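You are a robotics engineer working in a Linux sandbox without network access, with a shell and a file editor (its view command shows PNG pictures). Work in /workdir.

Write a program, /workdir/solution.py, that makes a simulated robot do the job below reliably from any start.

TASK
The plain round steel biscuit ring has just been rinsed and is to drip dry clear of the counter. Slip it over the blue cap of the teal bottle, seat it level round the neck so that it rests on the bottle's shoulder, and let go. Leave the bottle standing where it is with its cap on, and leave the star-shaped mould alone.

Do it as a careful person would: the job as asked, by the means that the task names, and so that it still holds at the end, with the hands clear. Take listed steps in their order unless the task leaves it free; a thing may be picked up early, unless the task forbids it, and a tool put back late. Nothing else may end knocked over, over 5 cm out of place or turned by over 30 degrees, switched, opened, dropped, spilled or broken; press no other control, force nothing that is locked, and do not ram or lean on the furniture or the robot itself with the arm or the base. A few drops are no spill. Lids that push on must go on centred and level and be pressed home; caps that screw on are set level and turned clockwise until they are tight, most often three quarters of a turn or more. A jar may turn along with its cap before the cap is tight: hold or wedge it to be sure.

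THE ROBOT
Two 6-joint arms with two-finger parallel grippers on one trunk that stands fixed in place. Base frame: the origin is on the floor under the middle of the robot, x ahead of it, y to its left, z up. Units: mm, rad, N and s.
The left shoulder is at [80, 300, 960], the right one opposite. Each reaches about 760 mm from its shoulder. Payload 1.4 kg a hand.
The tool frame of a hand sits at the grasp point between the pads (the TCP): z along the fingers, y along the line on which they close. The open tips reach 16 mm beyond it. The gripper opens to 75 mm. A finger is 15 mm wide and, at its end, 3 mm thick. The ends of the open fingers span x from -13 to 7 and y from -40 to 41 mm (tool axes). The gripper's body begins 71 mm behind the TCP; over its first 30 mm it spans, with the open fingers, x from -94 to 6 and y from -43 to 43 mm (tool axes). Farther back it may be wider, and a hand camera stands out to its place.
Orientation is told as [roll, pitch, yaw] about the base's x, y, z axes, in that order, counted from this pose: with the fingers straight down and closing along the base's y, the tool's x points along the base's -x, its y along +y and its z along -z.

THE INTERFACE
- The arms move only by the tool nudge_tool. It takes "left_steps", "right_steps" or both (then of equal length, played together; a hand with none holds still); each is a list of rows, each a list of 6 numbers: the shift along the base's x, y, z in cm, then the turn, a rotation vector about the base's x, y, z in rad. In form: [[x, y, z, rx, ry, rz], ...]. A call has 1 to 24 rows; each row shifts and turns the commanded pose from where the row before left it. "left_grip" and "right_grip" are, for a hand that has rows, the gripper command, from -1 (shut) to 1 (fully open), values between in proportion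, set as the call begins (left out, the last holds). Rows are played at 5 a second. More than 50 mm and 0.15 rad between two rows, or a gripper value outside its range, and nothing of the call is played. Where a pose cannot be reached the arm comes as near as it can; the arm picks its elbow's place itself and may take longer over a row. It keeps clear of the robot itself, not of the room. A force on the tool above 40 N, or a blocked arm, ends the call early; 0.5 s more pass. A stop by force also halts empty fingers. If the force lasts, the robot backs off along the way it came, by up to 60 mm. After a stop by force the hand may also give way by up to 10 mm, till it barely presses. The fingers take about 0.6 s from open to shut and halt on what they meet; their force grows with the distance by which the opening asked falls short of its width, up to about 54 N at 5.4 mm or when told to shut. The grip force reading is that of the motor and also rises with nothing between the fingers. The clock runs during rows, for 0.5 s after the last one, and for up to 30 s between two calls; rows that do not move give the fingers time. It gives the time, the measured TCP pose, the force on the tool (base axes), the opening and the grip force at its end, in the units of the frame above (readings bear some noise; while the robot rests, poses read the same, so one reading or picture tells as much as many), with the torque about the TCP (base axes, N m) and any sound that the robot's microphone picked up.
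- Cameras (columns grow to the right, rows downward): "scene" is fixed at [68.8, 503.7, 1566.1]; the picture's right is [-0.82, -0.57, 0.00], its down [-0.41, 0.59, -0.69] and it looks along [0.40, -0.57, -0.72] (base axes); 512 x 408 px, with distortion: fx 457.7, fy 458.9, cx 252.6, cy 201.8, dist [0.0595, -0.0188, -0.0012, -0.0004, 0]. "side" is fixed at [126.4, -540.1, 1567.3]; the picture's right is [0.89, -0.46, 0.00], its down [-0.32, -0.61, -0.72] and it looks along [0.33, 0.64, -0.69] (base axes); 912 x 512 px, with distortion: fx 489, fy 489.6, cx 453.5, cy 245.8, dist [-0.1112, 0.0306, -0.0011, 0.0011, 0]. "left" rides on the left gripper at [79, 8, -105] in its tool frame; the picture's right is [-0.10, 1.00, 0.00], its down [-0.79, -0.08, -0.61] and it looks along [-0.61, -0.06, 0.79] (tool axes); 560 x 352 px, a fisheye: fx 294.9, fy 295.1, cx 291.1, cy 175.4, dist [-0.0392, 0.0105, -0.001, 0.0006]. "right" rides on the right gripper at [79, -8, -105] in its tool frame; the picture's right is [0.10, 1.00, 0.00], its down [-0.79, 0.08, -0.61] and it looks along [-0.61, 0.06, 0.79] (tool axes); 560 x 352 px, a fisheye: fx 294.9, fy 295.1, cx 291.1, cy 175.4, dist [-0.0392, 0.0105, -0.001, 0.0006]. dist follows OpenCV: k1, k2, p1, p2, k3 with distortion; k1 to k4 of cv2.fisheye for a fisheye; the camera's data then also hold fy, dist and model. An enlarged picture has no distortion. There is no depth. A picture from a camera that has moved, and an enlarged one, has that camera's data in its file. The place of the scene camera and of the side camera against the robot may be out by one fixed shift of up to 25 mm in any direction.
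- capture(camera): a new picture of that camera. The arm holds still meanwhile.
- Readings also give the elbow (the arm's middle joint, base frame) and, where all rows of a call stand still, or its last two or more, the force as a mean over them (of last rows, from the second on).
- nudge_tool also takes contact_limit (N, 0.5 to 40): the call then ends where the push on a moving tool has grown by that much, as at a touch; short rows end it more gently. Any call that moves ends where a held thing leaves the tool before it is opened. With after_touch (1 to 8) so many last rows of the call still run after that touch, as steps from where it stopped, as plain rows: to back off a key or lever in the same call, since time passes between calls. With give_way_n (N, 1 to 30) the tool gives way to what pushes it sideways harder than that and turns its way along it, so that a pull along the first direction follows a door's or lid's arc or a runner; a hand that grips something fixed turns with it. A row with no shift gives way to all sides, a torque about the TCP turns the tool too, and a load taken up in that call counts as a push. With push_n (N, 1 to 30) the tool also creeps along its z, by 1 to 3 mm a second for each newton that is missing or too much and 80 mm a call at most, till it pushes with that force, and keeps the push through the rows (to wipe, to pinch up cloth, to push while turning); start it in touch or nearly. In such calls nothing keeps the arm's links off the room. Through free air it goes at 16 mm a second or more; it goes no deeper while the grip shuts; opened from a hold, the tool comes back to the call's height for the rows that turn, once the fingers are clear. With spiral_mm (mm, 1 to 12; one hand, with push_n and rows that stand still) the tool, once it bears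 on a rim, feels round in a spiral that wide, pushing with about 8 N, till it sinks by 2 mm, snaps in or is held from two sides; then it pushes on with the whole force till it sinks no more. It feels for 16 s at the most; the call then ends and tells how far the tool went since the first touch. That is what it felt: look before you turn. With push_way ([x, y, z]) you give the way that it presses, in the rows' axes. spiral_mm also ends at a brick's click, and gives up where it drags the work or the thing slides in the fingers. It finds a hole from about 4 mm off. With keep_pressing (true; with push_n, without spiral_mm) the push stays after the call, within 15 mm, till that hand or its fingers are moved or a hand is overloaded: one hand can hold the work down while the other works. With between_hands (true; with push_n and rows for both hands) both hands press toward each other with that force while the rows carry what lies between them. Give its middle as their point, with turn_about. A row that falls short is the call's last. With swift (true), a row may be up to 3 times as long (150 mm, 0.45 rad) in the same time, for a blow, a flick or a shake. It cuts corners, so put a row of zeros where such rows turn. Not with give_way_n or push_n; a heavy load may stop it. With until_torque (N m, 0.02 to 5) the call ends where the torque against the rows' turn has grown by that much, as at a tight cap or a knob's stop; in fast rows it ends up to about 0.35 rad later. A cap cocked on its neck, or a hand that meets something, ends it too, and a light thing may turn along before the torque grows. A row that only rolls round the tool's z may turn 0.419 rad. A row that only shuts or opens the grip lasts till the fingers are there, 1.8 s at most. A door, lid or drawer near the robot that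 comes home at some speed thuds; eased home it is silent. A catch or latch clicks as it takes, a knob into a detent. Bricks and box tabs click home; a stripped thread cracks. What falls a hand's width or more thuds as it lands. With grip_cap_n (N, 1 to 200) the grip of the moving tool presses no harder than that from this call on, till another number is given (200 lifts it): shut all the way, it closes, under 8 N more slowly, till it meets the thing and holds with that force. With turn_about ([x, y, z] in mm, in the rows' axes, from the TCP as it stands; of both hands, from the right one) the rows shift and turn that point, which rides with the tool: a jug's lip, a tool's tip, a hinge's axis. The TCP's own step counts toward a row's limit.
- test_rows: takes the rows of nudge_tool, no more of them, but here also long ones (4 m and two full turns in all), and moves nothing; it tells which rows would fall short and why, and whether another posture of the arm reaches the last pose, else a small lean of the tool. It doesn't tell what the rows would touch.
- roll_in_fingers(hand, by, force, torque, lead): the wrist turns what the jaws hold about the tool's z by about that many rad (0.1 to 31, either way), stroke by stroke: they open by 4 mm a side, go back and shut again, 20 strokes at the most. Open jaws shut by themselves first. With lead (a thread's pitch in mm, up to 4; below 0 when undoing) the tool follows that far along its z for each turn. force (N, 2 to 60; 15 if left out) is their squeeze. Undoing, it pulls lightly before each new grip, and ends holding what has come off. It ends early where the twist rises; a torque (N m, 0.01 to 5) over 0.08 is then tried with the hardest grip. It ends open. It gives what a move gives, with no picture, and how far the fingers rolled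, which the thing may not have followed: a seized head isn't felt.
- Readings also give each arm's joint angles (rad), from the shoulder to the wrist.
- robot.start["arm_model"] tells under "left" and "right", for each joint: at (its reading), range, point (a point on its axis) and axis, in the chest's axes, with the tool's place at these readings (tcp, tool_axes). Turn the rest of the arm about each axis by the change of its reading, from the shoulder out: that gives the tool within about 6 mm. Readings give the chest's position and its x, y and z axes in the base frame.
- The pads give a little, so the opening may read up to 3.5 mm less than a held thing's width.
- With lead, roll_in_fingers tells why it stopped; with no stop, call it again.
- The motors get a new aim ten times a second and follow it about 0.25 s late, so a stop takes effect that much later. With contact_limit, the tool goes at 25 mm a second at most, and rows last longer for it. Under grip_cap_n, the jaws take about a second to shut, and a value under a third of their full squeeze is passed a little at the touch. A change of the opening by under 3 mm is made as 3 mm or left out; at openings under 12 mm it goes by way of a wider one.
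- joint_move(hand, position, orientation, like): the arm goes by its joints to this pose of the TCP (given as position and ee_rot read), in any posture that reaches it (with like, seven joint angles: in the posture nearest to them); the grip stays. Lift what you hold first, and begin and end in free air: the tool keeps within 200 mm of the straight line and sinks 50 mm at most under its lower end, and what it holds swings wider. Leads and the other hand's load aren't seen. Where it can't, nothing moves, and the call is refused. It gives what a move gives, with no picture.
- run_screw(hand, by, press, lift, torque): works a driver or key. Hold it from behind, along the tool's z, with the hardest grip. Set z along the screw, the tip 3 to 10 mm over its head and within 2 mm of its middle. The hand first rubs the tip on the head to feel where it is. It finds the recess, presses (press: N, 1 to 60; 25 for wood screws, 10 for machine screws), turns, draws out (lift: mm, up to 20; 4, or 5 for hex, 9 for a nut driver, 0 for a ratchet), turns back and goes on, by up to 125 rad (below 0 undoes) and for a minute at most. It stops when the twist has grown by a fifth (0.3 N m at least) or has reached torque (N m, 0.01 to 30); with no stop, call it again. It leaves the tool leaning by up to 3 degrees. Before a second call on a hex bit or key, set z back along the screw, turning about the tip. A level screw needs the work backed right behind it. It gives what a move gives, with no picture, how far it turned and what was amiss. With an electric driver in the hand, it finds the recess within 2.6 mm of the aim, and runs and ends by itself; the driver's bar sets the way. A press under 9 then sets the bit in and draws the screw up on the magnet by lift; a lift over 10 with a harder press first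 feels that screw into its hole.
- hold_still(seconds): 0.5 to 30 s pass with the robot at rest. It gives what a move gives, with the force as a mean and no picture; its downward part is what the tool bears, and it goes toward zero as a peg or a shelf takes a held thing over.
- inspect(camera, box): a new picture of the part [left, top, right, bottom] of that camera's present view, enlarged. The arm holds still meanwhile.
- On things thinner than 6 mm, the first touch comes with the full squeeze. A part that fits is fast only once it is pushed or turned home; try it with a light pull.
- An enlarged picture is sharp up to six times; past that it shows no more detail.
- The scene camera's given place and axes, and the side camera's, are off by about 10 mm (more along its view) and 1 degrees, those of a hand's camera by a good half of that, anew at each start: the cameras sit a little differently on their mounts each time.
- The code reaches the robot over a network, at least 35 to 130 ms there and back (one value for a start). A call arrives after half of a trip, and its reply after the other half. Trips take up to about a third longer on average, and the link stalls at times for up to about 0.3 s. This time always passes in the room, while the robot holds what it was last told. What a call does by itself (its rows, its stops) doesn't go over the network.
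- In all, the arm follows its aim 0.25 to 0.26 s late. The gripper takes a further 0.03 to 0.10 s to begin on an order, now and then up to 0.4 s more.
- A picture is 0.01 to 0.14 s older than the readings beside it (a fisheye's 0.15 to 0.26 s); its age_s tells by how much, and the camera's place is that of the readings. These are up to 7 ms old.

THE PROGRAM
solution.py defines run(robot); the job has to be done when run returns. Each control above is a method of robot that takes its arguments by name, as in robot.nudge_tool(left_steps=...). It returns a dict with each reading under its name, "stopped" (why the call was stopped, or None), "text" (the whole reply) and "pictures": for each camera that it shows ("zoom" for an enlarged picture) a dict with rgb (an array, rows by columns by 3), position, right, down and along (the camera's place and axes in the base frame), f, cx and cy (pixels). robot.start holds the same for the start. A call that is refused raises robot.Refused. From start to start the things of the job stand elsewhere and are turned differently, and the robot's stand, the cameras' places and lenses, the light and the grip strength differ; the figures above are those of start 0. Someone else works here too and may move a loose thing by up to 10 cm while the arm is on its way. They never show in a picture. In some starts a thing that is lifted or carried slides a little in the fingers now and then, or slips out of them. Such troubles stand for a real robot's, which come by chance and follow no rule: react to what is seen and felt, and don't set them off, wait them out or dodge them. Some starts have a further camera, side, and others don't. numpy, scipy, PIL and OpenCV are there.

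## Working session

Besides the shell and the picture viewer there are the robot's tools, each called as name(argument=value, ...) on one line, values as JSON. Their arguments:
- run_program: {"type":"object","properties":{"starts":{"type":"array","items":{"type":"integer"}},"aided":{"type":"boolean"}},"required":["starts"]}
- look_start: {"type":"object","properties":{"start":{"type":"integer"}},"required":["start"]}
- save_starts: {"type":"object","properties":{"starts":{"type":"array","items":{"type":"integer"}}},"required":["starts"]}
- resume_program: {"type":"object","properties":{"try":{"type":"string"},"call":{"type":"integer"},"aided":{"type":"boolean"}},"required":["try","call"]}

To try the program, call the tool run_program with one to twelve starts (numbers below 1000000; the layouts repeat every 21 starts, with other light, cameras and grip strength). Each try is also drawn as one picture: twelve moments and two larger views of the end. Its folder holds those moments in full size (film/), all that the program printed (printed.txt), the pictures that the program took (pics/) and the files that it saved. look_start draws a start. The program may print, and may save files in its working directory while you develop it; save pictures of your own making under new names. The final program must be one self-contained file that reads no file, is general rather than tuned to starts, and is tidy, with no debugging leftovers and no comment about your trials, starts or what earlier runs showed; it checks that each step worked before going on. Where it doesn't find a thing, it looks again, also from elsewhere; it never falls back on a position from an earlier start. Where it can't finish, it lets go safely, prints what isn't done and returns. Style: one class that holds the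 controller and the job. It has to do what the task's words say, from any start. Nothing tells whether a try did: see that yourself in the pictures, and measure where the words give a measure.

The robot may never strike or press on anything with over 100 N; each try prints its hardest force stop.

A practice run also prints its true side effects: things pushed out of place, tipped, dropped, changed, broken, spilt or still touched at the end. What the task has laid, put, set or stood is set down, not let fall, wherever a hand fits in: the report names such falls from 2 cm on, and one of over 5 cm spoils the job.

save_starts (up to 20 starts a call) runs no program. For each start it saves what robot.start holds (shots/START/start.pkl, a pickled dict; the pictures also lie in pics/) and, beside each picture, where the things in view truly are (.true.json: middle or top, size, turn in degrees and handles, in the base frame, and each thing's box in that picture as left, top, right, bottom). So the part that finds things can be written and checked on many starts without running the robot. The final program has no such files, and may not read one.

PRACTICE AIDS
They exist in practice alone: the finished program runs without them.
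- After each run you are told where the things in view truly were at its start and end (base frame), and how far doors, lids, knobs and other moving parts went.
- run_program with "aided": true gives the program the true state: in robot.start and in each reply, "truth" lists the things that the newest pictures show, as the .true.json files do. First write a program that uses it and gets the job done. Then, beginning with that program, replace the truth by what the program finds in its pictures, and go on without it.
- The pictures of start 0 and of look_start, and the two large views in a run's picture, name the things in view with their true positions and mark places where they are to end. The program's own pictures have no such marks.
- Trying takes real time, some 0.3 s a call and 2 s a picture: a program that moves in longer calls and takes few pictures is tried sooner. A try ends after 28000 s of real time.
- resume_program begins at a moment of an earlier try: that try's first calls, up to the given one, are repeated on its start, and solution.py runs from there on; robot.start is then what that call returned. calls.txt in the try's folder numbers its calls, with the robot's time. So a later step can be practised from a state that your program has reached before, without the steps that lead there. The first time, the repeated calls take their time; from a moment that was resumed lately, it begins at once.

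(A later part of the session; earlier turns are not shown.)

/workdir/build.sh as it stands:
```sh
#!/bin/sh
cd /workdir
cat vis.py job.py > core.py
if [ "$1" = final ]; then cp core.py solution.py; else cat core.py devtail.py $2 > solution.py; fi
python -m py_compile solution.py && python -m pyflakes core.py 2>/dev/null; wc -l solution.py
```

resume_program(try="011_start4", call=31, aided=true)

```text
start 4: the program ran to its end; ended at 68 s after 8 calls; force stops 0; side effects: none; picture: runs/012_start4/film.png
truly, at the start (base frame, mm): round biscuit mould middle [590.0, -10.0, 909.0], turned -90.0 degrees; hand gel bottle middle [530.0, 120.0, 958.0], turned -90.0 degrees; coin middle [550.0, -250.0, 901.0], turned -90.0 degrees; fried pastel middle [582.0, 292.0, 916.0], turned -85.0 degrees; pastel tray middle [580.0, 400.0, 907.0], turned -90.0 degrees; fried pastel middle [579.0, 400.0, 916.0], turned -87.0 degrees; debit card middle [520.0, -100.0, 900.0], turned -78.0 degrees; lid middle [530.0, 120.0, 1011.0], turned -90.0 degrees; fried pastel middle [580.0, 509.0, 916.0], turned -88.0 degrees; star biscuit mould middle [630.0, -143.0, 909.0], turned -90.0 degrees; terminal confirm key middle [707.0, -248.0, 931.0], slid to -0.0 (shut 0.0, open 4.0); terminal zero key middle [707.0, -220.0, 931.0], slid to -0.0 (shut 0.0, open 4.0); terminal clear key middle [707.0, -192.0, 931.0], slid to -0.0 (shut 0.0, open 4.0); cash drawer middle [646.0, -550.0, 941.0], slid to 0.0 (shut 0.0, open 272.0); terminal nine key middle [732.0, -248.0, 931.0], slid to -0.0 (shut 0.0, open 4.0); terminal eight key middle [732.0, -220.0, 931.0], slid to -0.0 (shut 0.0, open 4.0)
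truly, at the end (base frame, mm): round biscuit mould middle [531.0, 120.0, 992.0], turned -92.0 degrees; hand gel bottle middle [531.0, 120.0, 958.0], turned -90.0 degrees; lid middle [531.0, 120.0, 1011.0], turned -90.0 degrees; fried pastel middle [582.0, 292.0, 916.0], turned -85.0 degrees; debit card middle [520.0, -100.0, 900.0], turned -78.0 degrees; coin middle [550.0, -250.0, 901.0], turned -90.0 degrees; star biscuit mould middle [630.0, -143.0, 909.0], turned -90.0 degrees; fried pastel middle [579.0, 400.0, 916.0], turned -87.0 degrees; pastel tray middle [580.0, 400.0, 907.0], turned -90.0 degrees; clear cake dome middle [840.0, 70.0, 958.0], turned -90.0 degrees; strawberry cake middle [840.0, 70.0, 942.0], turned -90.0 degrees; black cake base middle [840.0, 70.0, 910.0], turned -90.0 degrees; terminal clear key middle [707.0, -192.0, 931.0], slid to -0.0 (shut 0.0, open 4.0); terminal seven key middle [732.0, -192.0, 931.0], slid to -0.0 (shut 0.0, open 4.0); terminal zero key middle [707.0, -220.0, 931.0], slid to -0.0 (shut 0.0, open 4.0); terminal four key middle [757.0, -192.0, 931.0], slid to -0.0 (shut 0.0, open 4.0)
truly, parts that move: terminal confirm key slides from 0 (shut) to 4 (open) mm: -0 at the start, -0 to -0 on the way, -0 at the end; terminal zero key slides from 0 (shut) to 4 (open) mm: -0 at the start, -0 to -0 on the way, -0 at the end; terminal clear key slides from 0 (shut) to 4 (open) mm: -0 at the start, -0 to -0 on the way, -0 at the end; cash drawer slides from 0 (shut) to 272 (open) mm: 0 at the start, 0 to 0 on the way, 0 at the end; terminal nine key slides from 0 (shut) to 4 (open) mm: -0 at the start, -0 to -0 on the way, -0 at the end; terminal eight key slides from 0 (shut) to 4 (open) mm: -0 at the start, -0 to -0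 on the way, -0 at the end; terminal seven key slides from 0 (shut) to 4 (open) mm: -0 at the start, -0 to -0 on the way, -0 at the end; terminal four key slides from 0 (shut) to 4 (open) mm: -0 at the start, -0 to -0 on the way, -0 at the end
   [527.1, 122.7, 999.7] 48.8 [2.8, -1.5, 0.4]
held ([531.0, 120.0, 992.0], 0) [531.0, 120.0, 1011.0] 0
   [527.3, 122.6, 999.9] 74.8 [3.3, -2.2, 1.2]
open ([531.0, 120.0, 992.0], 1) [531.0, 120.0, 1011.0] 0
2s ([531.0, 120.0, 992.0], 1) [531.0, 120.0, 1011.0] 0
22s ([531.0, 120.0, 992.0], 1) [531.0, 120.0, 1011.0] 0
```

```bash
cd /workdir && cat > solution.py <<'EOF'
import numpy as np
def run(robot):
    def look(tag):
        r=robot.capture(camera="scene"); T={t['name']:t for t in r['truth']}
        t=T.get('round biscuit mould'); print(tag,t and (t['centre'],t['tilt']),T['lid']['centre'],T['lid']['tilt'])
    def nd(rows,**k):
        r=robot.nudge_tool(left_steps=rows,**k); print('  ',r['left_position'],r['left_width'],r['left_contact_force'])
    look('open')
    for k in range(4):
        nd([[-.35,.13,.8,0,0,0]]); look('up')
EOF
```

```text
(no output)
```

resume_program(try="011_start4", call=33, aided=true)

```text
start 4: the program ran to its end; ended at 48 s after 9 calls; force stops 0; side effects: none; picture: runs/013_start4/film.png
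truly, at the start (base frame, mm): round biscuit mould middle [590.0, -10.0, 909.0], turned -90.0 degrees; hand gel bottle middle [530.0, 120.0, 958.0], turned -90.0 degrees; coin middle [550.0, -250.0, 901.0], turned -90.0 degrees; fried pastel middle [582.0, 292.0, 916.0], turned -85.0 degrees; pastel tray middle [580.0, 400.0, 907.0], turned -90.0 degrees; fried pastel middle [579.0, 400.0, 916.0], turned -87.0 degrees; debit card middle [520.0, -100.0, 900.0], turned -78.0 degrees; lid middle [530.0, 120.0, 1011.0], turned -90.0 degrees; fried pastel middle [580.0, 509.0, 916.0], turned -88.0 degrees; star biscuit mould middle [630.0, -143.0, 909.0], turned -90.0 degrees; terminal confirm key middle [707.0, -248.0, 931.0], slid to -0.0 (shut 0.0, open 4.0); terminal zero key middle [707.0, -220.0, 931.0], slid to -0.0 (shut 0.0, open 4.0); terminal clear key middle [707.0, -192.0, 931.0], slid to -0.0 (shut 0.0, open 4.0); cash drawer middle [646.0, -550.0, 941.0], slid to 0.0 (shut 0.0, open 272.0); terminal nine key middle [732.0, -248.0, 931.0], slid to -0.0 (shut 0.0, open 4.0); terminal eight key middle [732.0, -220.0, 931.0], slid to -0.0 (shut 0.0, open 4.0)
truly, at the end (base frame, mm): round biscuit mould middle [531.0, 117.0, 991.0], turned -93.0 degrees; hand gel bottle middle [531.0, 120.0, 958.0], turned -90.0 degrees; lid middle [531.0, 120.0, 1011.0], turned -90.0 degrees; fried pastel middle [582.0, 292.0, 916.0], turned -85.0 degrees; coin middle [550.0, -250.0, 901.0], turned -90.0 degrees; debit card middle [520.0, -100.0, 900.0], turned -78.0 degrees; fried pastel middle [579.0, 400.0, 916.0], turned -87.0 degrees; pastel tray middle [580.0, 400.0, 907.0], turned -90.0 degrees; star biscuit mould middle [630.0, -143.0, 909.0], turned -90.0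 degrees; clear cake dome middle [840.0, 70.0, 958.0], turned -90.0 degrees; strawberry cake middle [840.0, 70.0, 942.0], turned -90.0 degrees; black cake base middle [840.0, 70.0, 910.0], turned -90.0 degrees; terminal clear key middle [707.0, -192.0, 931.0], slid to -0.0 (shut 0.0, open 4.0); terminal seven key middle [732.0, -192.0, 931.0], slid to -0.0 (shut 0.0, open 4.0); fried pastel middle [580.0, 509.0, 916.0], turned -88.0 degrees; terminal confirm key middle [707.0, -248.0, 931.0], slid to -0.0 (shut 0.0, open 4.0)
truly, parts that move: terminal confirm key slides from 0 (shut) to 4 (open) mm: -0 at the start, -0 to -0 on the way, -0 at the end; terminal zero key slides from 0 (shut) to 4 (open) mm: -0 at the start, -0 to -0 on the way, -0 at the end; terminal clear key slides from 0 (shut) to 4 (open) mm: -0 at the start, -0 to -0 on the way, -0 at the end; cash drawer slides from 0 (shut) to 272 (open) mm: 0 at the start, 0 to 0 on the way, 0 at the end; terminal nine key slides from 0 (shut) to 4 (open) mm: -0 at the start, -0 to -0 on the way, -0 at the end; terminal eight key slides from 0 (shut) to 4 (open) mm: -0 at the start, -0 to -0 on the way, -0 at the end; terminal seven key slides from 0 (shut) to 4 (open) mm: -0 at the start, -0 to -0 on the way, -0 at the end; terminal four key slides from 0 (shut) to 4 (open) mm: -0 at the start, -0 to -0 on the way, -0 at the end
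open ([531.0, 119.0, 992.0], 3) [531.0, 120.0, 1011.0] 0
   [524.8, 123.4, 1001.5] 74.8 [2.8, -0.8, -0.5]
up ([531.0, 117.0, 991.0], 8) [531.0, 120.0, 1011.0] 0
   [520.3, 125.0, 1007.9] 74.8 [0.6, 0.5, -2.5]
up ([531.0, 117.0, 991.0], 9) [531.0, 120.0, 1011.0] 0
   [516.3, 126.8, 1016.6] 74.8 [2.2, -0.5, -1.3]
up ([531.0, 117.0, 991.0], 9) [531.0, 120.0, 1011.0] 0
   [513.3, 127.9, 1024.5] 74.8 [0.3, -0.9, -2.8]
up ([531.0, 117.0, 991.0], 9) [531.0, 120.0, 1011.0] 0
```

```bash
cd /workdir && ./build.sh
```

```text
861 solution.py
```

run_program(starts=[10,11,12,13,14,15,16,17,18,19,20], aided=true)

```text
start 10: the program ran to its end; ended at 48 s after 32 calls; force stops 0; side effects: none; picture: runs/014_start10/film.png
truly, at the start (base frame, mm): round biscuit mould middle [590.0, -10.0, 909.0], turned -90.0 degrees; hand gel bottle middle [530.0, 120.0, 958.0], turned -90.0 degrees; coin middle [550.0, -250.0, 901.0], turned -90.0 degrees; fried pastel middle [582.0, 292.0, 916.0], turned -85.0 degrees; pastel tray middle [580.0, 400.0, 907.0], turned -90.0 degrees; fried pastel middle [579.0, 400.0, 916.0], turned -87.0 degrees; debit card middle [520.0, -100.0, 900.0], turned -78.0 degrees; lid middle [530.0, 120.0, 1011.0], turned -90.0 degrees; fried pastel middle [580.0, 509.0, 916.0], turned -88.0 degrees; star biscuit mould middle [630.0, -143.0, 909.0], turned -90.0 degrees; terminal confirm key middle [707.0, -248.0, 931.0], slid to -0.0 (shut 0.0, open 4.0); terminal zero key middle [707.0, -220.0, 931.0], slid to -0.0 (shut 0.0, open 4.0); terminal clear key middle [707.0, -192.0, 931.0], slid to -0.0 (shut 0.0, open 4.0); cash drawer middle [646.0, -550.0, 941.0], slid to 0.0 (shut 0.0, open 272.0); terminal nine key middle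 [732.0, -248.0, 931.0], slid to -0.0 (shut 0.0, open 4.0); terminal eight key middle [732.0, -220.0, 931.0], slid to -0.0 (shut 0.0, open 4.0)
truly, at the end (base frame, mm): round biscuit mould middle [531.0, 119.0, 992.0], turned -93.0 degrees; hand gel bottle middle [531.0, 120.0, 958.0], turned -90.0 degrees; lid middle [531.0, 120.0, 1011.0], turned -90.0 degrees; coin middle [550.0, -250.0, 901.0], turned -90.0 degrees; debit card middle [520.0, -100.0, 900.0], turned -78.0 degrees; fried pastel middle [582.0, 292.0, 916.0], turned -85.0 degrees; fried pastel middle [579.0, 400.0, 916.0], turned -87.0 degrees; pastel tray middle [580.0, 400.0, 907.0], turned -90.0 degrees; star biscuit mould middle [630.0, -143.0, 909.0], turned -90.0 degrees; terminal confirm key middle [707.0, -248.0, 931.0], slid to -0.0 (shut 0.0, open 4.0); terminal zero key middle [707.0, -220.0, 931.0], slid to -0.0 (shut 0.0, open 4.0); terminal clear key middle [707.0, -192.0, 931.0], slid to -0.0 (shut 0.0, open 4.0); cash drawer middle [646.0, -550.0, 941.0], slid to 0.0 (shut 0.0, open 272.0); fried pastel middle [580.0, 509.0, 916.0], turned -88.0 degrees; terminal nine key middle [732.0, -248.0, 931.0], slid to -0.0 (shut 0.0, open 4.0); terminal eight key middle [732.0, -220.0, 931.0], slid to -0.0 (shut 0.0, open 4.0)
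truly, parts that move: terminal confirm key slides from 0 (shut) to 4 (open) mm: -0 at the start, -0 to -0 on the way, -0 at the end; terminal zero key slides from 0 (shut) to 4 (open) mm: -0 at the start, -0 to -0 on the way, -0 at the end; terminal clear key slides from 0 (shut) to 4 (open) mm: -0 at the start, -0 to -0 on the way, -0 at the end; cash drawer slides from 0 (shut) to 272 (open) mm: 0 at the start, 0 to 0 on the way, 0 at the end; terminal nine key slides from 0 (shut) to 4 (open) mm: -0 at the start, -0 to -0 on the way, -0 at the end; terminal eight key slides from 0 (shut) to 4 (open) mm: -0 at the start, -0 to -0 on the way, -0 at the end; terminal seven key slides from 0 (shut) to 4 (open) mm: -0 at the start, -0 to -0 on the way, -0 at the end; terminal four key slides from 0 (shut) to 4 (open) mm: -0 at the start, -0 to -0 on the way, -0 at the end
The ring rests level on the bottle's shoulder.

start 11: the program ran to its end; ended at 49 s after 33 calls; force stops 0; side effects: none; picture: runs/014_start11/film.png
truly, at the start (base frame, mm): round biscuit mould middle [640.0, 140.0, 909.0], turned -90.0 degrees; hand gel bottle middle [580.0, 270.0, 958.0], turned -90.0 degrees; lid middle [580.0, 270.0, 1011.0], turned -90.0 degrees; fried pastel middle [632.0, 442.0, 916.0], turned -85.0 degrees; coin middle [600.0, -100.0, 901.0], turned -90.0 degrees; debit card middle [570.0, 50.0, 900.0], turned -78.0 degrees; cash drawer middle [696.0, -400.0, 941.0], slid to 0.0 (shut 0.0, open 272.0); pastel tray middle [630.0, 550.0, 907.0], turned -90.0 degrees; fried pastel middle [629.0, 550.0, 916.0], turned -87.0 degrees; till zero key middle [680.0, -412.0, 1045.0], slid to -0.0 (shut 0.0, open 4.0); till drawer key middle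 [605.0, -550.0, 1020.0], turned to 0.0 degrees (shut 0.0, open 90.0); till one key middle [712.0, -380.0, 1045.0], slid to -0.0 (shut 0.0, open 4.0); star biscuit mould middle [680.0, 7.0, 909.0], turned -90.0 degrees; terminal confirm key middle [757.0, -98.0, 931.0], slid to -0.0 (shut 0.0, open 4.0); fried pastel middle [630.0, 659.0, 916.0], turned -88.0 degrees; terminal zero key middle [757.0, -70.0, 931.0], slid to -0.0 (shut 0.0, open 4.0)
truly, at the end (base frame, mm): round biscuit mould middle [580.0, 270.0, 992.0], turned -78.0 degrees; hand gel bottle middle [580.0, 270.0, 958.0], turned -90.0 degrees; lid middle [580.0, 270.0, 1011.0], turned -90.0 degrees; coin middle [600.0, -100.0, 901.0], turned -90.0 degrees; cash drawer middle [696.0, -400.0, 941.0], slid to 0.0 (shut 0.0, open 272.0); fried pastel middle [632.0, 442.0, 916.0], turned -85.0 degrees; till zero key middle [680.0, -412.0, 1045.0], slid to -0.0 (shut 0.0, open 4.0); till drawer key middle [605.0, -550.0, 1020.0], turned to 0.0 degrees (shut 0.0, open 90.0); debit card middle [570.0, 50.0, 900.0], turned -78.0 degrees; till one key middle [712.0, -380.0, 1045.0], slid to -0.0 (shut 0.0, open 4.0); till two key middle [712.0, -412.0, 1045.0], slid to -0.0 (shut 0.0, open 4.0); till three key middle [712.0, -444.0, 1045.0], slid to -0.0 (shut 0.0, open 4.0); till four key middle [744.0, -380.0, 1045.0], slid to -0.0 (shut 0.0, open 4.0); till five key middle [744.0, -412.0, 1045.0], slid to -0.0 (shut 0.0, open 4.0); till total key middle [700.0, -510.0, 1045.0], slid to -0.0 (shut 0.0, open 4.0); fried pastel middle [629.0, 550.0, 916.0], turned -87.0 degrees
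truly, parts that move: cash drawer slides from 0 (shut) to 272 (open) mm: 0 at the start, 0 to 0 on the way, 0 at the end; till zero key slides from 0 (shut) to 4 (open) mm: -0 at the start, -0 to -0 on the way, -0 at the end; till drawer key turns from 0 (shut) to 90 (open) degrees: 0 at the start, 0 to 0 on the way, 0 at the end; till one key slides from 0 (shut) to 4 (open) mm: -0 at the start, -0 to -0 on the way, -0 at the end; terminal confirm key slides from 0 (shut) to 4 (open) mm: -0 at the start, -0 to -0 on the way, -0 at the end; terminal zero key slides from 0 (shut) to 4 (open) mm: -0 at the start, -0 to -0 on the way, -0 at the end; terminal nine key slides from 0 (shut) to 4 (open) mm: -0 at the start, -0 to -0 on the way, -0 at the end; terminal clear key slides from 0 (shut) to 4 (open) mm: -0 at the start, -0 to -0 on the way, -0 at the end
The ring rests level on the bottle's shoulder.

start 12: the program ran to its end; ended at 50 s after 33 calls; force stops 0; side effects: none; picture: runs/014_start12/film.png
truly, at the start (base frame, mm): round biscuit mould middle [590.0, -10.0, 909.0], turned -90.0 degrees; hand gel bottle middle [530.0, 120.0, 958.0], turned -90.0 degrees; coin middle [550.0, -250.0, 901.0], turned -90.0 degrees; fried pastel middle [582.0, 292.0, 916.0], turned -85.0 degrees; debit card middle [520.0, -100.0, 900.0], turned -78.0 degrees; pastel tray middle [580.0, 400.0, 907.0], turned -90.0 degrees; fried pastel middle [579.0, 400.0, 916.0], turned -87.0 degrees; lid middle [530.0, 120.0, 1011.0], turned -90.0 degrees; fried pastel middle [580.0, 509.0, 916.0], turned -88.0 degrees; star biscuit mould middle [630.0, -143.0, 909.0], turned -90.0 degrees; terminal confirm key middle [707.0, -248.0, 931.0], slid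 to -0.0 (shut 0.0, open 4.0); terminal zero key middle [707.0, -220.0, 931.0], slid to -0.0 (shut 0.0, open 4.0); terminal clear key middle [707.0, -192.0, 931.0], slid to -0.0 (shut 0.0, open 4.0); cash drawer middle [646.0, -550.0, 941.0], slid to 0.0 (shut 0.0, open 272.0); terminal nine key middle [732.0, -248.0, 931.0], slid to -0.0 (shut 0.0, open 4.0); terminal eight key middle [732.0, -220.0, 931.0], slid to -0.0 (shut 0.0, open 4.0)
truly, at the end (base frame, mm): round biscuit mould middle [531.0, 120.0, 992.0], turned -80.0 degrees; hand gel bottle middle [531.0, 120.0, 958.0], turned -90.0 degrees; lid middle [531.0, 120.0, 1011.0], turned -90.0 degrees; coin middle [550.0, -250.0, 901.0], turned -90.0 degrees; debit card middle [520.0, -100.0, 900.0], turned -78.0 degrees; fried pastel middle [582.0, 292.0, 916.0], turned -85.0 degrees; fried pastel middle [579.0, 400.0, 916.0], turned -87.0 degrees; pastel tray middle [580.0, 400.0, 907.0], turned -90.0 degrees; star biscuit mould middle [630.0, -143.0, 909.0], turned -90.0 degrees; terminal confirm key middle [707.0, -248.0, 931.0], slid to -0.0 (shut 0.0, open 4.0); terminal zero key middle [707.0, -220.0, 931.0], slid to -0.0 (shut 0.0, open 4.0); terminal clear key middle [707.0, -192.0, 931.0], slid to -0.0 (shut 0.0, open 4.0); cash drawer middle [646.0, -550.0, 941.0], slid to 0.0 (shut 0.0, open 272.0); terminal nine key middle [732.0, -248.0, 931.0], slid to -0.0 (shut 0.0, open 4.0); fried pastel middle [580.0, 509.0, 916.0], turned -88.0 degrees; terminal eight key middle [732.0, -220.0, 931.0], slid to -0.0 (shut 0.0, open 4.0)
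truly, parts that move: terminal confirm key slides from 0 (shut) to 4 (open) mm: -0 at the start, -0 to -0 on the way, -0 at the end; terminal zero key slides from 0 (shut) to 4 (open) mm: -0 at the start, -0 to -0 on the way, -0 at the end; terminal clear key slides from 0 (shut) to 4 (open) mm: -0 at the start, -0 to -0 on the way, -0 at the end; cash drawer slides from 0 (shut) to 272 (open) mm: 0 at the start, 0 to 0 on the way, 0 at the end; terminal nine key slides from 0 (shut) to 4 (open) mm: -0 at the start, -0 to -0 on the way, -0 at the end; terminal eight key slides from 0 (shut) to 4 (open) mm: -0 at the start, -0 to -0 on the way, -0 at the end; terminal seven key slides from 0 (shut) to 4 (open) mm: -0 at the start, -0 to -0 on the way, -0 at the end; terminal four key slides from 0 (shut) to 4 (open) mm: -0 at the start, -0 to -0 on the way, -0 at the end
The ring rests level on the bottle's shoulder.

start 13: the program ran to its end; ended at 53 s after 37 calls; force stops 0; side effects: none; picture: runs/014_start13/film.png
truly, at the start (base frame, mm): round biscuit mould middle [640.0, 140.0, 909.0], turned -90.0 degrees; hand gel bottle middle [580.0, 270.0, 958.0], turned -90.0 degrees; lid middle [580.0, 270.0, 1011.0], turned -90.0 degrees; fried pastel middle [632.0, 442.0, 916.0], turned -85.0 degrees; coin middle [600.0, -100.0, 901.0], turned -90.0 degrees; debit card middle [570.0, 50.0, 900.0], turned -78.0 degrees; cash drawer middle [696.0, -400.0, 941.0], slid to 0.0 (shut 0.0, open 272.0); pastel tray middle [630.0, 550.0, 907.0], turned -90.0 degrees; fried pastel middle [629.0, 550.0, 916.0], turned -87.0 degrees; till zero key middle [680.0, -412.0, 1045.0], slid to -0.0 (shut 0.0, open 4.0); till drawer key middle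 [605.0, -550.0, 1020.0], turned to 0.0 degrees (shut 0.0, open 90.0); till one key middle [712.0, -380.0, 1045.0], slid to -0.0 (shut 0.0, open 4.0); till two key middle [712.0, -412.0, 1045.0], slid to -0.0 (shut 0.0, open 4.0); till three key middle [712.0, -444.0, 1045.0], slid to -0.0 (shut 0.0, open 4.0); till four key middle [744.0, -380.0, 1045.0], slid to -0.0 (shut 0.0, open 4.0); till five key middle [744.0, -412.0, 1045.0], slid to -0.0 (shut 0.0, open 4.0)
truly, at the end (base frame, mm): round biscuit mould middle [581.0, 270.0, 992.0], turned -76.0 degrees; hand gel bottle middle [580.0, 270.0, 958.0], turned -90.0 degrees; lid middle [580.0, 270.0, 1011.0], turned -90.0 degrees; coin middle [600.0, -100.0, 901.0], turned -90.0 degrees; cash drawer middle [696.0, -400.0, 941.0], slid to 0.0 (shut 0.0, open 272.0); till zero key middle [680.0, -412.0, 1045.0], slid to -0.0 (shut 0.0, open 4.0); fried pastel middle [632.0, 442.0, 916.0], turned -85.0 degrees; debit card middle [570.0, 50.0, 900.0], turned -78.0 degrees; till drawer key middle [605.0, -550.0, 1020.0], turned to 0.0 degrees (shut 0.0, open 90.0); till one key middle [712.0, -380.0, 1045.0], slid to -0.0 (shut 0.0, open 4.0); till two key middle [712.0, -412.0, 1045.0], slid to -0.0 (shut 0.0, open 4.0); till three key middle [712.0, -444.0, 1045.0], slid to -0.0 (shut 0.0, open 4.0); till four key middle [744.0, -380.0, 1045.0], slid to -0.0 (shut 0.0, open 4.0); till five key middle [744.0, -412.0, 1045.0], slid to -0.0 (shut 0.0, open 4.0); till total key middle [700.0, -510.0, 1045.0], slid to -0.0 (shut 0.0, open 4.0); fried pastel middle [629.0, 550.0, 916.0], turned -87.0 degrees
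truly, parts that move: cash drawer slides from 0 (shut) to 272 (open) mm: 0 at the start, 0 to 0 on the way, 0 at the end; till zero key slides from 0 (shut) to 4 (open) mm: -0 at the start, -0 to -0 on the way, -0 at the end; till drawer key turns from 0 (shut) to 90 (open) degrees: 0 at the start, 0 to 0 on the way, 0 at the end; till one key slides from 0 (shut) to 4 (open) mm: -0 at the start, -0 to -0 on the way, -0 at the end; till two key slides from 0 (shut) to 4 (open) mm: -0 at the start, -0 to -0 on the way, -0 at the end; till three key slides from 0 (shut) to 4 (open) mm: -0 at the start, -0 to -0 on the way, -0 at the end; till four key slides from 0 (shut) to 4 (open) mm: -0 at the start, -0 to -0 on the way, -0 at the end; till five key slides from 0 (shut) to 4 (open) mm: -0 at the start, -0 to -0 on the way, -0 at the end
The ring rests level on the bottle's shoulder.

start 14: the program ran to its end; ended at 45 s after 32 calls; force stops 0; side effects: none; picture: runs/014_start14/film.png
truly, at the start (base frame, mm): round biscuit mould middle [590.0, -10.0, 909.0], turned -90.0 degrees; hand gel bottle middle [530.0, 120.0, 958.0], turned -90.0 degrees; coin middle [550.0, -250.0, 901.0], turned -90.0 degrees; fried pastel middle [582.0, 292.0, 916.0], turned -85.0 degrees; debit card middle [520.0, -100.0, 900.0], turned -78.0 degrees; pastel tray middle [580.0, 400.0, 907.0], turned -90.0 degrees; fried pastel middle [579.0, 400.0, 916.0], turned -87.0 degrees; lid middle [530.0, 120.0, 1011.0], turned -90.0 degrees; fried pastel middle [580.0, 509.0, 916.0], turned -88.0 degrees; star biscuit mould middle [630.0, -143.0, 909.0], turned -90.0 degrees; terminal confirm key middle [707.0, -248.0, 931.0], slid to -0.0 (shut 0.0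, open 4.0); terminal zero key middle [707.0, -220.0, 931.0], slid to -0.0 (shut 0.0, open 4.0); terminal clear key middle [707.0, -192.0, 931.0], slid to -0.0 (shut 0.0, open 4.0); cash drawer middle [646.0, -550.0, 941.0], slid to 0.0 (shut 0.0, open 272.0); terminal nine key middle [732.0, -248.0, 931.0], slid to -0.0 (shut 0.0, open 4.0); terminal eight key middle [732.0, -220.0, 931.0], slid to -0.0 (shut 0.0, open 4.0)
truly, at the end (base frame, mm): round biscuit mould middle [531.0, 120.0, 992.0], turned -94.0 degrees; hand gel bottle middle [530.0, 120.0, 958.0], turned -90.0 degrees; lid middle [530.0, 120.0, 1011.0], turned -90.0 degrees; coin middle [550.0, -250.0, 901.0], turned -90.0 degrees; debit card middle [520.0, -100.0, 900.0], turned -78.0 degrees; fried pastel middle [582.0, 292.0, 916.0], turned -85.0 degrees; fried pastel middle [579.0, 400.0, 916.0], turned -87.0 degrees; pastel tray middle [580.0, 400.0, 907.0], turned -90.0 degrees; star biscuit mould middle [630.0, -143.0, 909.0], turned -90.0 degrees; terminal confirm key middle [707.0, -248.0, 931.0], slid to -0.0 (shut 0.0, open 4.0); terminal zero key middle [707.0, -220.0, 931.0], slid to -0.0 (shut 0.0, open 4.0); terminal clear key middle [707.0, -192.0, 931.0], slid to -0.0 (shut 0.0, open 4.0); cash drawer middle [646.0, -550.0, 941.0], slid to 0.0 (shut 0.0, open 272.0); fried pastel middle [580.0, 509.0, 916.0], turned -88.0 degrees; terminal nine key middle [732.0, -248.0, 931.0], slid to -0.0 (shut 0.0, open 4.0); terminal eight key middle [732.0, -220.0, 931.0], slid to -0.0 (shut 0.0, open 4.0)
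truly, parts that move: terminal confirm key slides from 0 (shut) to 4 (open) mm: -0 at the start, -0 to -0 on the way, -0 at the end; terminal zero key slides from 0 (shut) to 4 (open) mm: -0 at the start, -0 to -0 on the way, -0 at the end; terminal clear key slides from 0 (shut) to 4 (open) mm: -0 at the start, -0 to -0 on the way, -0 at the end; cash drawer slides from 0 (shut) to 272 (open) mm: 0 at the start, 0 to 0 on the way, 0 at the end; terminal nine key slides from 0 (shut) to 4 (open) mm: -0 at the start, -0 to -0 on the way, -0 at the end; terminal eight key slides from 0 (shut) to 4 (open) mm: -0 at the start, -0 to -0 on the way, -0 at the end; terminal seven key slides from 0 (shut) to 4 (open) mm: -0 at the start, -0 to -0 on the way, -0 at the end; terminal four key slides from 0 (shut) to 4 (open) mm: -0 at the start, -0 to -0 on the way, -0 at the end
The ring rests level on the bottle's shoulder.

start 15: the program ran to its end; ended at 72 s after 49 calls; force stops 0; side effects: none; picture: runs/014_start15/film.png
truly, at the start (base frame, mm): round biscuit mould middle [590.0, -10.0, 909.0], turned -90.0 degrees; hand gel bottle middle [530.0, 120.0, 958.0], turned -90.0 degrees; coin middle [550.0, -250.0, 901.0], turned -90.0 degrees; fried pastel middle [582.0, 292.0, 916.0], turned -85.0 degrees; debit card middle [520.0, -100.0, 900.0], turned -78.0 degrees; pastel tray middle [580.0, 400.0, 907.0], turned -90.0 degrees; fried pastel middle [579.0, 400.0, 916.0], turned -87.0 degrees; lid middle [530.0, 120.0, 1011.0], turned -90.0 degrees; fried pastel middle [580.0, 509.0, 916.0], turned -88.0 degrees; star biscuit mould middle [630.0, -143.0, 909.0], turned -90.0 degrees; terminal confirm key middle [707.0, -248.0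, 931.0], slid to -0.0 (shut 0.0, open 4.0); terminal zero key middle [707.0, -220.0, 931.0], slid to -0.0 (shut 0.0, open 4.0); terminal clear key middle [707.0, -192.0, 931.0], slid to -0.0 (shut 0.0, open 4.0); cash drawer middle [646.0, -550.0, 941.0], slid to 0.0 (shut 0.0, open 272.0); terminal nine key middle [732.0, -248.0, 931.0], slid to -0.0 (shut 0.0, open 4.0); terminal eight key middle [732.0, -220.0, 931.0], slid to -0.0 (shut 0.0, open 4.0)
truly, at the end (base frame, mm): round biscuit mould middle [590.0, -10.0, 909.0], turned -90.0 degrees; hand gel bottle middle [530.0, 120.0, 958.0], turned -90.0 degrees; lid middle [530.0, 120.0, 1011.0], turned -90.0 degrees; coin middle [550.0, -250.0, 901.0], turned -90.0 degrees; debit card middle [520.0, -100.0, 900.0], turned -78.0 degrees; fried pastel middle [582.0, 292.0, 916.0], turned -85.0 degrees; star biscuit mould middle [630.0, -143.0, 909.0], turned -90.0 degrees; fried pastel middle [579.0, 400.0, 916.0], turned -87.0 degrees; pastel tray middle [580.0, 400.0, 907.0], turned -90.0 degrees; terminal confirm key middle [707.0, -248.0, 931.0], slid to -0.0 (shut 0.0, open 4.0); terminal zero key middle [707.0, -220.0, 931.0], slid to -0.0 (shut 0.0, open 4.0); terminal clear key middle [707.0, -192.0, 931.0], slid to -0.0 (shut 0.0, open 4.0); cash drawer middle [646.0, -550.0, 941.0], slid to 0.0 (shut 0.0, open 272.0); terminal nine key middle [732.0, -248.0, 931.0], slid to -0.0 (shut 0.0, open 4.0); terminal eight key middle [732.0, -220.0, 931.0], slid to -0.0 (shut 0.0, open 4.0); terminal seven key middle [732.0, -192.0, 931.0], slid to -0.0 (shut 0.0, open 4.0)
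truly, parts that move: terminal confirm key slides from 0 (shut) to 4 (open) mm: -0 at the start, -0 to -0 on the way, -0 at the end; terminal zero key slides from 0 (shut) to 4 (open) mm: -0 at the start, -0 to -0 on the way, -0 at the end; terminal clear key slides from 0 (shut) to 4 (open) mm: -0 at the start, -0 to -0 on the way, -0 at the end; cash drawer slides from 0 (shut) to 272 (open) mm: 0 at the start, 0 to 0 on the way, 0 at the end; terminal nine key slides from 0 (shut) to 4 (open) mm: -0 at the start, -0 to -0 on the way, -0 at the end; terminal eight key slides from 0 (shut) to 4 (open) mm: -0 at the start, -0 to -0 on the way, -0 at the end; terminal seven key slides from 0 (shut) to 4 (open) mm: -0 at the start, -0 to -0 on the way, -0 at the end
Setback: the ring isn't where it was
Setback: the ring isn't where it was
Setback: the ring isn't where it was
Setback: the ring isn't where it was
Setback: the ring isn't where it was
Setback: the ring isn't where it was
Not done: the ring isn't seated on the bottle.

start 16: the program ran to its end; ended at 69 s after 49 calls; force stops 0; side effects: none; picture: runs/014_start16/film.png
truly, at the start (base frame, mm): round biscuit mould middle [640.0, -110.0, 909.0], turned -90.0 degrees; hand gel bottle middle [580.0, 20.0, 958.0], turned -90.0 degrees; debit card middle [570.0, -200.0, 900.0], turned -78.0 degrees; coin middle [600.0, -350.0, 901.0], turned -90.0 degrees; pastel tray middle [630.0, 300.0, 907.0], turned -90.0 degrees; fried pastel middle [629.0, 300.0, 916.0], turned -87.0 degrees; fried pastel middle [630.0, 409.0, 916.0], turned -88.0 degrees; fried pastel middle [632.0, 192.0, 916.0], turned -85.0 degrees; star biscuit mould middle [680.0, -243.0, 909.0], turned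 -90.0 degrees; lid middle [580.0, 20.0, 1011.0], turned -90.0 degrees; terminal clear key middle [757.0, -292.0, 931.0], slid to -0.0 (shut 0.0, open 4.0); terminal zero key middle [757.0, -320.0, 931.0], slid to -0.0 (shut 0.0, open 4.0); terminal confirm key middle [757.0, -348.0, 931.0], slid to -0.0 (shut 0.0, open 4.0); warm display switch middle [579.0, 630.0, 945.0], turned to 0.0 degrees (shut 0.0, open 60.0); terminal seven key middle [782.0, -292.0, 931.0], slid to -0.0 (shut 0.0, open 4.0); terminal eight key middle [782.0, -320.0, 931.0], slid to -0.0 (shut 0.0, open 4.0)
truly, at the end (base frame, mm): round biscuit mould middle [640.0, -110.0, 909.0], turned -90.0 degrees; hand gel bottle middle [580.0, 20.0, 958.0], turned -90.0 degrees; pastel tray middle [630.0, 300.0, 907.0], turned -90.0 degrees; fried pastel middle [629.0, 300.0, 916.0], turned -87.0 degrees; fried pastel middle [630.0, 409.0, 916.0], turned -88.0 degrees; fried pastel middle [632.0, 192.0, 916.0], turned -85.0 degrees; debit card middle [570.0, -200.0, 900.0], turned -78.0 degrees; lid middle [580.0, 20.0, 1011.0], turned -90.0 degrees; coin middle [600.0, -350.0, 901.0], turned -90.0 degrees; star biscuit mould middle [680.0, -243.0, 909.0], turned -90.0 degrees; warm display switch middle [579.0, 630.0, 945.0], turned to 0.0 degrees (shut 0.0, open 60.0); terminal clear key middle [757.0, -292.0, 931.0], slid to -0.0 (shut 0.0, open 4.0); terminal zero key middle [757.0, -320.0, 931.0], slid to -0.0 (shut 0.0, open 4.0); terminal confirm key middle [757.0, -348.0, 931.0], slid to -0.0 (shut 0.0, open 4.0)
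truly, parts that move: terminal clear key slides from 0 (shut) to 4 (open) mm: -0 at the start, -0 to -0 on the way, -0 at the end; terminal zero key slides from 0 (shut) to 4 (open) mm: -0 at the start, -0 to -0 on the way, -0 at the end; terminal confirm key slides from 0 (shut) to 4 (open) mm: -0 at the start, -0 to -0 on the way, -0 at the end; warm display switch turns from 0 (shut) to 60 (open) degrees: 0 at the start, 0 to 0 on the way, 0 at the end; terminal seven key slides from 0 (shut) to 4 (open) mm: -0 at the start, -0 to -0 on the way, -0 at the end; terminal eight key slides from 0 (shut) to 4 (open) mm: -0 at the start, -0 to -0 on the way, -0 at the end
Setback: the ring isn't where it was
Setback: the ring isn't where it was
Setback: the ring isn't where it was
Setback: the ring isn't where it was
Setback: the ring isn't where it was
Setback: the ring isn't where it was
Not done: the ring isn't seated on the bottle.

start 17: the program ran to its end; ended at 58 s after 42 calls; force stops 0; side effects: none; picture: runs/014_start17/film.png
truly, at the start (base frame, mm): round biscuit mould middle [590.0, -10.0, 909.0], turned -90.0 degrees; hand gel bottle middle [530.0, 120.0, 958.0], turned -90.0 degrees; coin middle [550.0, -250.0, 901.0], turned -90.0 degrees; fried pastel middle [582.0, 292.0, 916.0], turned -85.0 degrees; pastel tray middle [580.0, 400.0, 907.0], turned -90.0 degrees; fried pastel middle [579.0, 400.0, 916.0], turned -87.0 degrees; debit card middle [520.0, -100.0, 900.0], turned -78.0 degrees; lid middle [530.0, 120.0, 1011.0], turned -90.0 degrees; fried pastel middle [580.0, 509.0, 916.0], turned -88.0 degrees; star biscuit mould middle [630.0, -143.0, 909.0], turned -90.0 degrees; terminal confirm key middle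 [707.0, -248.0, 931.0], slid to -0.0 (shut 0.0, open 4.0); terminal zero key middle [707.0, -220.0, 931.0], slid to -0.0 (shut 0.0, open 4.0); terminal clear key middle [707.0, -192.0, 931.0], slid to -0.0 (shut 0.0, open 4.0); cash drawer middle [646.0, -550.0, 941.0], slid to 0.0 (shut 0.0, open 272.0); terminal nine key middle [732.0, -248.0, 931.0], slid to -0.0 (shut 0.0, open 4.0); terminal eight key middle [732.0, -220.0, 931.0], slid to -0.0 (shut 0.0, open 4.0)
truly, at the end (base frame, mm): round biscuit mould middle [531.0, 119.0, 992.0], turned -94.0 degrees; hand gel bottle middle [531.0, 120.0, 958.0], turned -90.0 degrees; lid middle [531.0, 120.0, 1011.0], turned -90.0 degrees; coin middle [550.0, -250.0, 901.0], turned -90.0 degrees; debit card middle [520.0, -100.0, 900.0], turned -78.0 degrees; fried pastel middle [582.0, 292.0, 916.0], turned -85.0 degrees; fried pastel middle [579.0, 400.0, 916.0], turned -87.0 degrees; pastel tray middle [580.0, 400.0, 907.0], turned -90.0 degrees; star biscuit mould middle [630.0, -143.0, 909.0], turned -90.0 degrees; terminal confirm key middle [707.0, -248.0, 931.0], slid to -0.0 (shut 0.0, open 4.0); terminal zero key middle [707.0, -220.0, 931.0], slid to -0.0 (shut 0.0, open 4.0); terminal clear key middle [707.0, -192.0, 931.0], slid to -0.0 (shut 0.0, open 4.0); cash drawer middle [646.0, -550.0, 941.0], slid to 0.0 (shut 0.0, open 272.0); terminal nine key middle [732.0, -248.0, 931.0], slid to -0.0 (shut 0.0, open 4.0); fried pastel middle [580.0, 509.0, 916.0], turned -88.0 degrees; terminal eight key middle [732.0, -220.0, 931.0], slid to -0.0 (shut 0.0, open 4.0)
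truly, parts that move: terminal confirm key slides from 0 (shut) to 4 (open) mm: -0 at the start, -0 to -0 on the way, -0 at the end; terminal zero key slides from 0 (shut) to 4 (open) mm: -0 at the start, -0 to -0 on the way, -0 at the end; terminal clear key slides from 0 (shut) to 4 (open) mm: -0 at the start, -0 to -0 on the way, -0 at the end; cash drawer slides from 0 (shut) to 272 (open) mm: 0 at the start, 0 to 0 on the way, 0 at the end; terminal nine key slides from 0 (shut) to 4 (open) mm: -0 at the start, -0 to -0 on the way, -0 at the end; terminal eight key slides from 0 (shut) to 4 (open) mm: -0 at the start, -0 to -0 on the way, -0 at the end; terminal seven key slides from 0 (shut) to 4 (open) mm: -0 at the start, -0 to -0 on the way, -0 at the end; terminal four key slides from 0 (shut) to 4 (open) mm: -0 at the start, -0 to -0 on the way, -0 at the end
The ring rests level on the bottle's shoulder.

start 18: the program ran to its end; ended at 49 s after 34 calls; force stops 0; side effects: none; picture: runs/014_start18/film.png
truly, at the start (base frame, mm): round biscuit mould middle [590.0, -10.0, 909.0], turned -90.0 degrees; hand gel bottle middle [530.0, 120.0, 958.0], turned -90.0 degrees; coin middle [550.0, -250.0, 901.0], turned -90.0 degrees; fried pastel middle [582.0, 292.0, 916.0], turned -85.0 degrees; pastel tray middle [580.0, 400.0, 907.0], turned -90.0 degrees; fried pastel middle [579.0, 400.0, 916.0], turned -87.0 degrees; debit card middle [520.0, -100.0, 900.0], turned -78.0 degrees; lid middle [530.0, 120.0, 1011.0], turned -90.0 degrees; fried pastel middle [580.0, 509.0, 916.0], turned -88.0 degrees; star biscuit mould middle [630.0, -143.0, 909.0], turned -90.0 degrees; terminal confirm key middle [707.0, -248.0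, 931.0], slid to -0.0 (shut 0.0, open 4.0); terminal zero key middle [707.0, -220.0, 931.0], slid to -0.0 (shut 0.0, open 4.0); terminal clear key middle [707.0, -192.0, 931.0], slid to -0.0 (shut 0.0, open 4.0); cash drawer middle [646.0, -550.0, 941.0], slid to 0.0 (shut 0.0, open 272.0); terminal nine key middle [732.0, -248.0, 931.0], slid to -0.0 (shut 0.0, open 4.0); terminal eight key middle [732.0, -220.0, 931.0], slid to -0.0 (shut 0.0, open 4.0)
truly, at the end (base frame, mm): round biscuit mould middle [530.0, 119.0, 992.0], turned -93.0 degrees; hand gel bottle middle [530.0, 120.0, 958.0], turned -90.0 degrees; lid middle [530.0, 120.0, 1011.0], turned -90.0 degrees; coin middle [550.0, -250.0, 901.0], turned -90.0 degrees; debit card middle [520.0, -100.0, 900.0], turned -78.0 degrees; fried pastel middle [582.0, 292.0, 916.0], turned -85.0 degrees; fried pastel middle [579.0, 400.0, 916.0], turned -87.0 degrees; pastel tray middle [580.0, 400.0, 907.0], turned -90.0 degrees; star biscuit mould middle [630.0, -143.0, 909.0], turned -90.0 degrees; terminal confirm key middle [707.0, -248.0, 931.0], slid to -0.0 (shut 0.0, open 4.0); terminal zero key middle [707.0, -220.0, 931.0], slid to -0.0 (shut 0.0, open 4.0); terminal clear key middle [707.0, -192.0, 931.0], slid to -0.0 (shut 0.0, open 4.0); cash drawer middle [646.0, -550.0, 941.0], slid to 0.0 (shut 0.0, open 272.0); fried pastel middle [580.0, 509.0, 916.0], turned -88.0 degrees; terminal nine key middle [732.0, -248.0, 931.0], slid to -0.0 (shut 0.0, open 4.0); terminal eight key middle [732.0, -220.0, 931.0], slid to -0.0 (shut 0.0, open 4.0)
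truly, parts that move: terminal confirm key slides from 0 (shut) to 4 (open) mm: -0 at the start, -0 to -0 on the way, -0 at the end; terminal zero key slides from 0 (shut) to 4 (open) mm: -0 at the start, -0 to -0 on the way, -0 at the end; terminal clear key slides from 0 (shut) to 4 (open) mm: -0 at the start, -0 to -0 on the way, -0 at the end; cash drawer slides from 0 (shut) to 272 (open) mm: 0 at the start, 0 to 0 on the way, 0 at the end; terminal nine key slides from 0 (shut) to 4 (open) mm: -0 at the start, -0 to -0 on the way, -0 at the end; terminal eight key slides from 0 (shut) to 4 (open) mm: -0 at the start, -0 to -0 on the way, -0 at the end; terminal seven key slides from 0 (shut) to 4 (open) mm: -0 at the start, -0 to -0 on the way, -0 at the end; terminal four key slides from 0 (shut) to 4 (open) mm: -0 at the start, -0 to -0 on the way, -0 at the end
The ring rests level on the bottle's shoulder.

start 19: the program ran to its end; ended at 71 s after 51 calls; force stops 0; side effects: none; picture: runs/014_start19/film.png
truly, at the start (base frame, mm): round biscuit mould middle [590.0, -10.0, 909.0], turned -90.0 degrees; hand gel bottle middle [530.0, 120.0, 958.0], turned -90.0 degrees; coin middle [550.0, -250.0, 901.0], turned -90.0 degrees; fried pastel middle [582.0, 292.0, 916.0], turned -85.0 degrees; pastel tray middle [580.0, 400.0, 907.0], turned -90.0 degrees; fried pastel middle [579.0, 400.0, 916.0], turned -87.0 degrees; debit card middle [520.0, -100.0, 900.0], turned -78.0 degrees; lid middle [530.0, 120.0, 1011.0], turned -90.0 degrees; fried pastel middle [580.0, 509.0, 916.0], turned -88.0 degrees; star biscuit mould middle [630.0, -143.0, 909.0], turned -90.0 degrees; terminal confirm key middle [707.0, -248.0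, 931.0], slid to -0.0 (shut 0.0, open 4.0); terminal zero key middle [707.0, -220.0, 931.0], slid to -0.0 (shut 0.0, open 4.0); terminal clear key middle [707.0, -192.0, 931.0], slid to -0.0 (shut 0.0, open 4.0); cash drawer middle [646.0, -550.0, 941.0], slid to 0.0 (shut 0.0, open 272.0); terminal nine key middle [732.0, -248.0, 931.0], slid to -0.0 (shut 0.0, open 4.0); terminal eight key middle [732.0, -220.0, 931.0], slid to -0.0 (shut 0.0, open 4.0)
truly, at the end (base frame, mm): round biscuit mould middle [531.0, 120.0, 992.0], turned -93.0 degrees; hand gel bottle middle [531.0, 120.0, 958.0], turned -90.0 degrees; lid middle [531.0, 120.0, 1011.0], turned -90.0 degrees; coin middle [550.0, -250.0, 901.0], turned -90.0 degrees; debit card middle [520.0, -100.0, 900.0], turned -78.0 degrees; fried pastel middle [582.0, 292.0, 916.0], turned -85.0 degrees; fried pastel middle [579.0, 400.0, 916.0], turned -87.0 degrees; pastel tray middle [580.0, 400.0, 907.0], turned -90.0 degrees; star biscuit mould middle [630.0, -143.0, 909.0], turned -90.0 degrees; terminal confirm key middle [707.0, -248.0, 931.0], slid to -0.0 (shut 0.0, open 4.0); terminal zero key middle [707.0, -220.0, 931.0], slid to -0.0 (shut 0.0, open 4.0); terminal clear key middle [707.0, -192.0, 931.0], slid to -0.0 (shut 0.0, open 4.0); cash drawer middle [646.0, -550.0, 941.0], slid to 0.0 (shut 0.0, open 272.0); fried pastel middle [580.0, 509.0, 916.0], turned -88.0 degrees; terminal nine key middle [732.0, -248.0, 931.0], slid to -0.0 (shut 0.0, open 4.0); terminal eight key middle [732.0, -220.0, 931.0], slid to -0.0 (shut 0.0, open 4.0)
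truly, parts that move: terminal confirm key slides from 0 (shut) to 4 (open) mm: -0 at the start, -0 to -0 on the way, -0 at the end; terminal zero key slides from 0 (shut) to 4 (open) mm: -0 at the start, -0 to -0 on the way, -0 at the end; terminal clear key slides from 0 (shut) to 4 (open) mm: -0 at the start, -0 to -0 on the way, -0 at the end; cash drawer slides from 0 (shut) to 272 (open) mm: 0 at the start, 0 to 0 on the way, 0 at the end; terminal nine key slides from 0 (shut) to 4 (open) mm: -0 at the start, -0 to -0 on the way, -0 at the end; terminal eight key slides from 0 (shut) to 4 (open) mm: -0 at the start, -0 to -0 on the way, -0 at the end; terminal seven key slides from 0 (shut) to 4 (open) mm: -0 at the start, -0 to -0 on the way, -0 at the end; terminal four key slides from 0 (shut) to 4 (open) mm: -0 at the start, -0 to -0 on the way, -0 at the end
The ring rests level on the bottle's shoulder.

start 20: the program ran to its end; ended at 45 s after 31 calls; force stops 0; side effects: none; picture: runs/014_start20/film.png
truly, at the start (base frame, mm): round biscuit mould middle [590.0, -10.0, 909.0], turned -90.0 degrees; hand gel bottle middle [530.0, 120.0, 958.0], turned -90.0 degrees; coin middle [550.0, -250.0, 901.0], turned -90.0 degrees; fried pastel middle [582.0, 292.0, 916.0], turned -85.0 degrees; pastel tray middle [580.0, 400.0, 907.0], turned -90.0 degrees; fried pastel middle [579.0, 400.0, 916.0], turned -87.0 degrees; debit card middle [520.0, -100.0, 900.0], turned -78.0 degrees; lid middle [530.0, 120.0, 1011.0], turned -90.0 degrees; fried pastel middle [580.0, 509.0, 916.0], turned -88.0 degrees; star biscuit mould middle [630.0, -143.0, 909.0], turned -90.0 degrees; terminal confirm key middle [707.0, -248.0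, 931.0], slid to -0.0 (shut 0.0, open 4.0); terminal zero key middle [707.0, -220.0, 931.0], slid to -0.0 (shut 0.0, open 4.0); terminal clear key middle [707.0, -192.0, 931.0], slid to -0.0 (shut 0.0, open 4.0); cash drawer middle [646.0, -550.0, 941.0], slid to 0.0 (shut 0.0, open 272.0); terminal nine key middle [732.0, -248.0, 931.0], slid to -0.0 (shut 0.0, open 4.0); terminal eight key middle [732.0, -220.0, 931.0], slid to -0.0 (shut 0.0, open 4.0)
truly, at the end (base frame, mm): round biscuit mould middle [532.0, 119.0, 992.0], turned -93.0 degrees; hand gel bottle middle [532.0, 120.0, 958.0], turned -90.0 degrees; lid middle [532.0, 120.0, 1011.0], turned -90.0 degrees; coin middle [550.0, -250.0, 901.0], turned -90.0 degrees; debit card middle [520.0, -100.0, 900.0], turned -78.0 degrees; fried pastel middle [582.0, 292.0, 916.0], turned -85.0 degrees; fried pastel middle [579.0, 400.0, 916.0], turned -87.0 degrees; pastel tray middle [580.0, 400.0, 907.0], turned -90.0 degrees; star biscuit mould middle [630.0, -143.0, 909.0], turned -90.0 degrees; terminal confirm key middle [707.0, -248.0, 931.0], slid to -0.0 (shut 0.0, open 4.0); terminal zero key middle [707.0, -220.0, 931.0], slid to -0.0 (shut 0.0, open 4.0); terminal clear key middle [707.0, -192.0, 931.0], slid to -0.0 (shut 0.0, open 4.0); cash drawer middle [646.0, -550.0, 941.0], slid to 0.0 (shut 0.0, open 272.0); fried pastel middle [580.0, 509.0, 916.0], turned -88.0 degrees; terminal nine key middle [732.0, -248.0, 931.0], slid to -0.0 (shut 0.0, open 4.0); terminal eight key middle [732.0, -220.0, 931.0], slid to -0.0 (shut 0.0, open 4.0)
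truly, parts that move: terminal confirm key slides from 0 (shut) to 4 (open) mm: -0 at the start, -0 to -0 on the way, -0 at the end; terminal zero key slides from 0 (shut) to 4 (open) mm: -0 at the start, -0 to -0 on the way, -0 at the end; terminal clear key slides from 0 (shut) to 4 (open) mm: -0 at the start, -0 to -0 on the way, -0 at the end; cash drawer slides from 0 (shut) to 272 (open) mm: 0 at the start, 0 to 0 on the way, 0 at the end; terminal nine key slides from 0 (shut) to 4 (open) mm: -0 at the start, -0 to -0 on the way, -0 at the end; terminal eight key slides from 0 (shut) to 4 (open) mm: -0 at the start, -0 to -0 on the way, -0 at the end; terminal seven key slides from 0 (shut) to 4 (open) mm: -0 at the start, -0 to -0 on the way, -0 at the end; terminal four key slides from 0 (shut) to 4 (open) mm: -0 at the start, -0 to -0 on the way, -0 at the end
The ring rests level on the bottle's shoulder.
```

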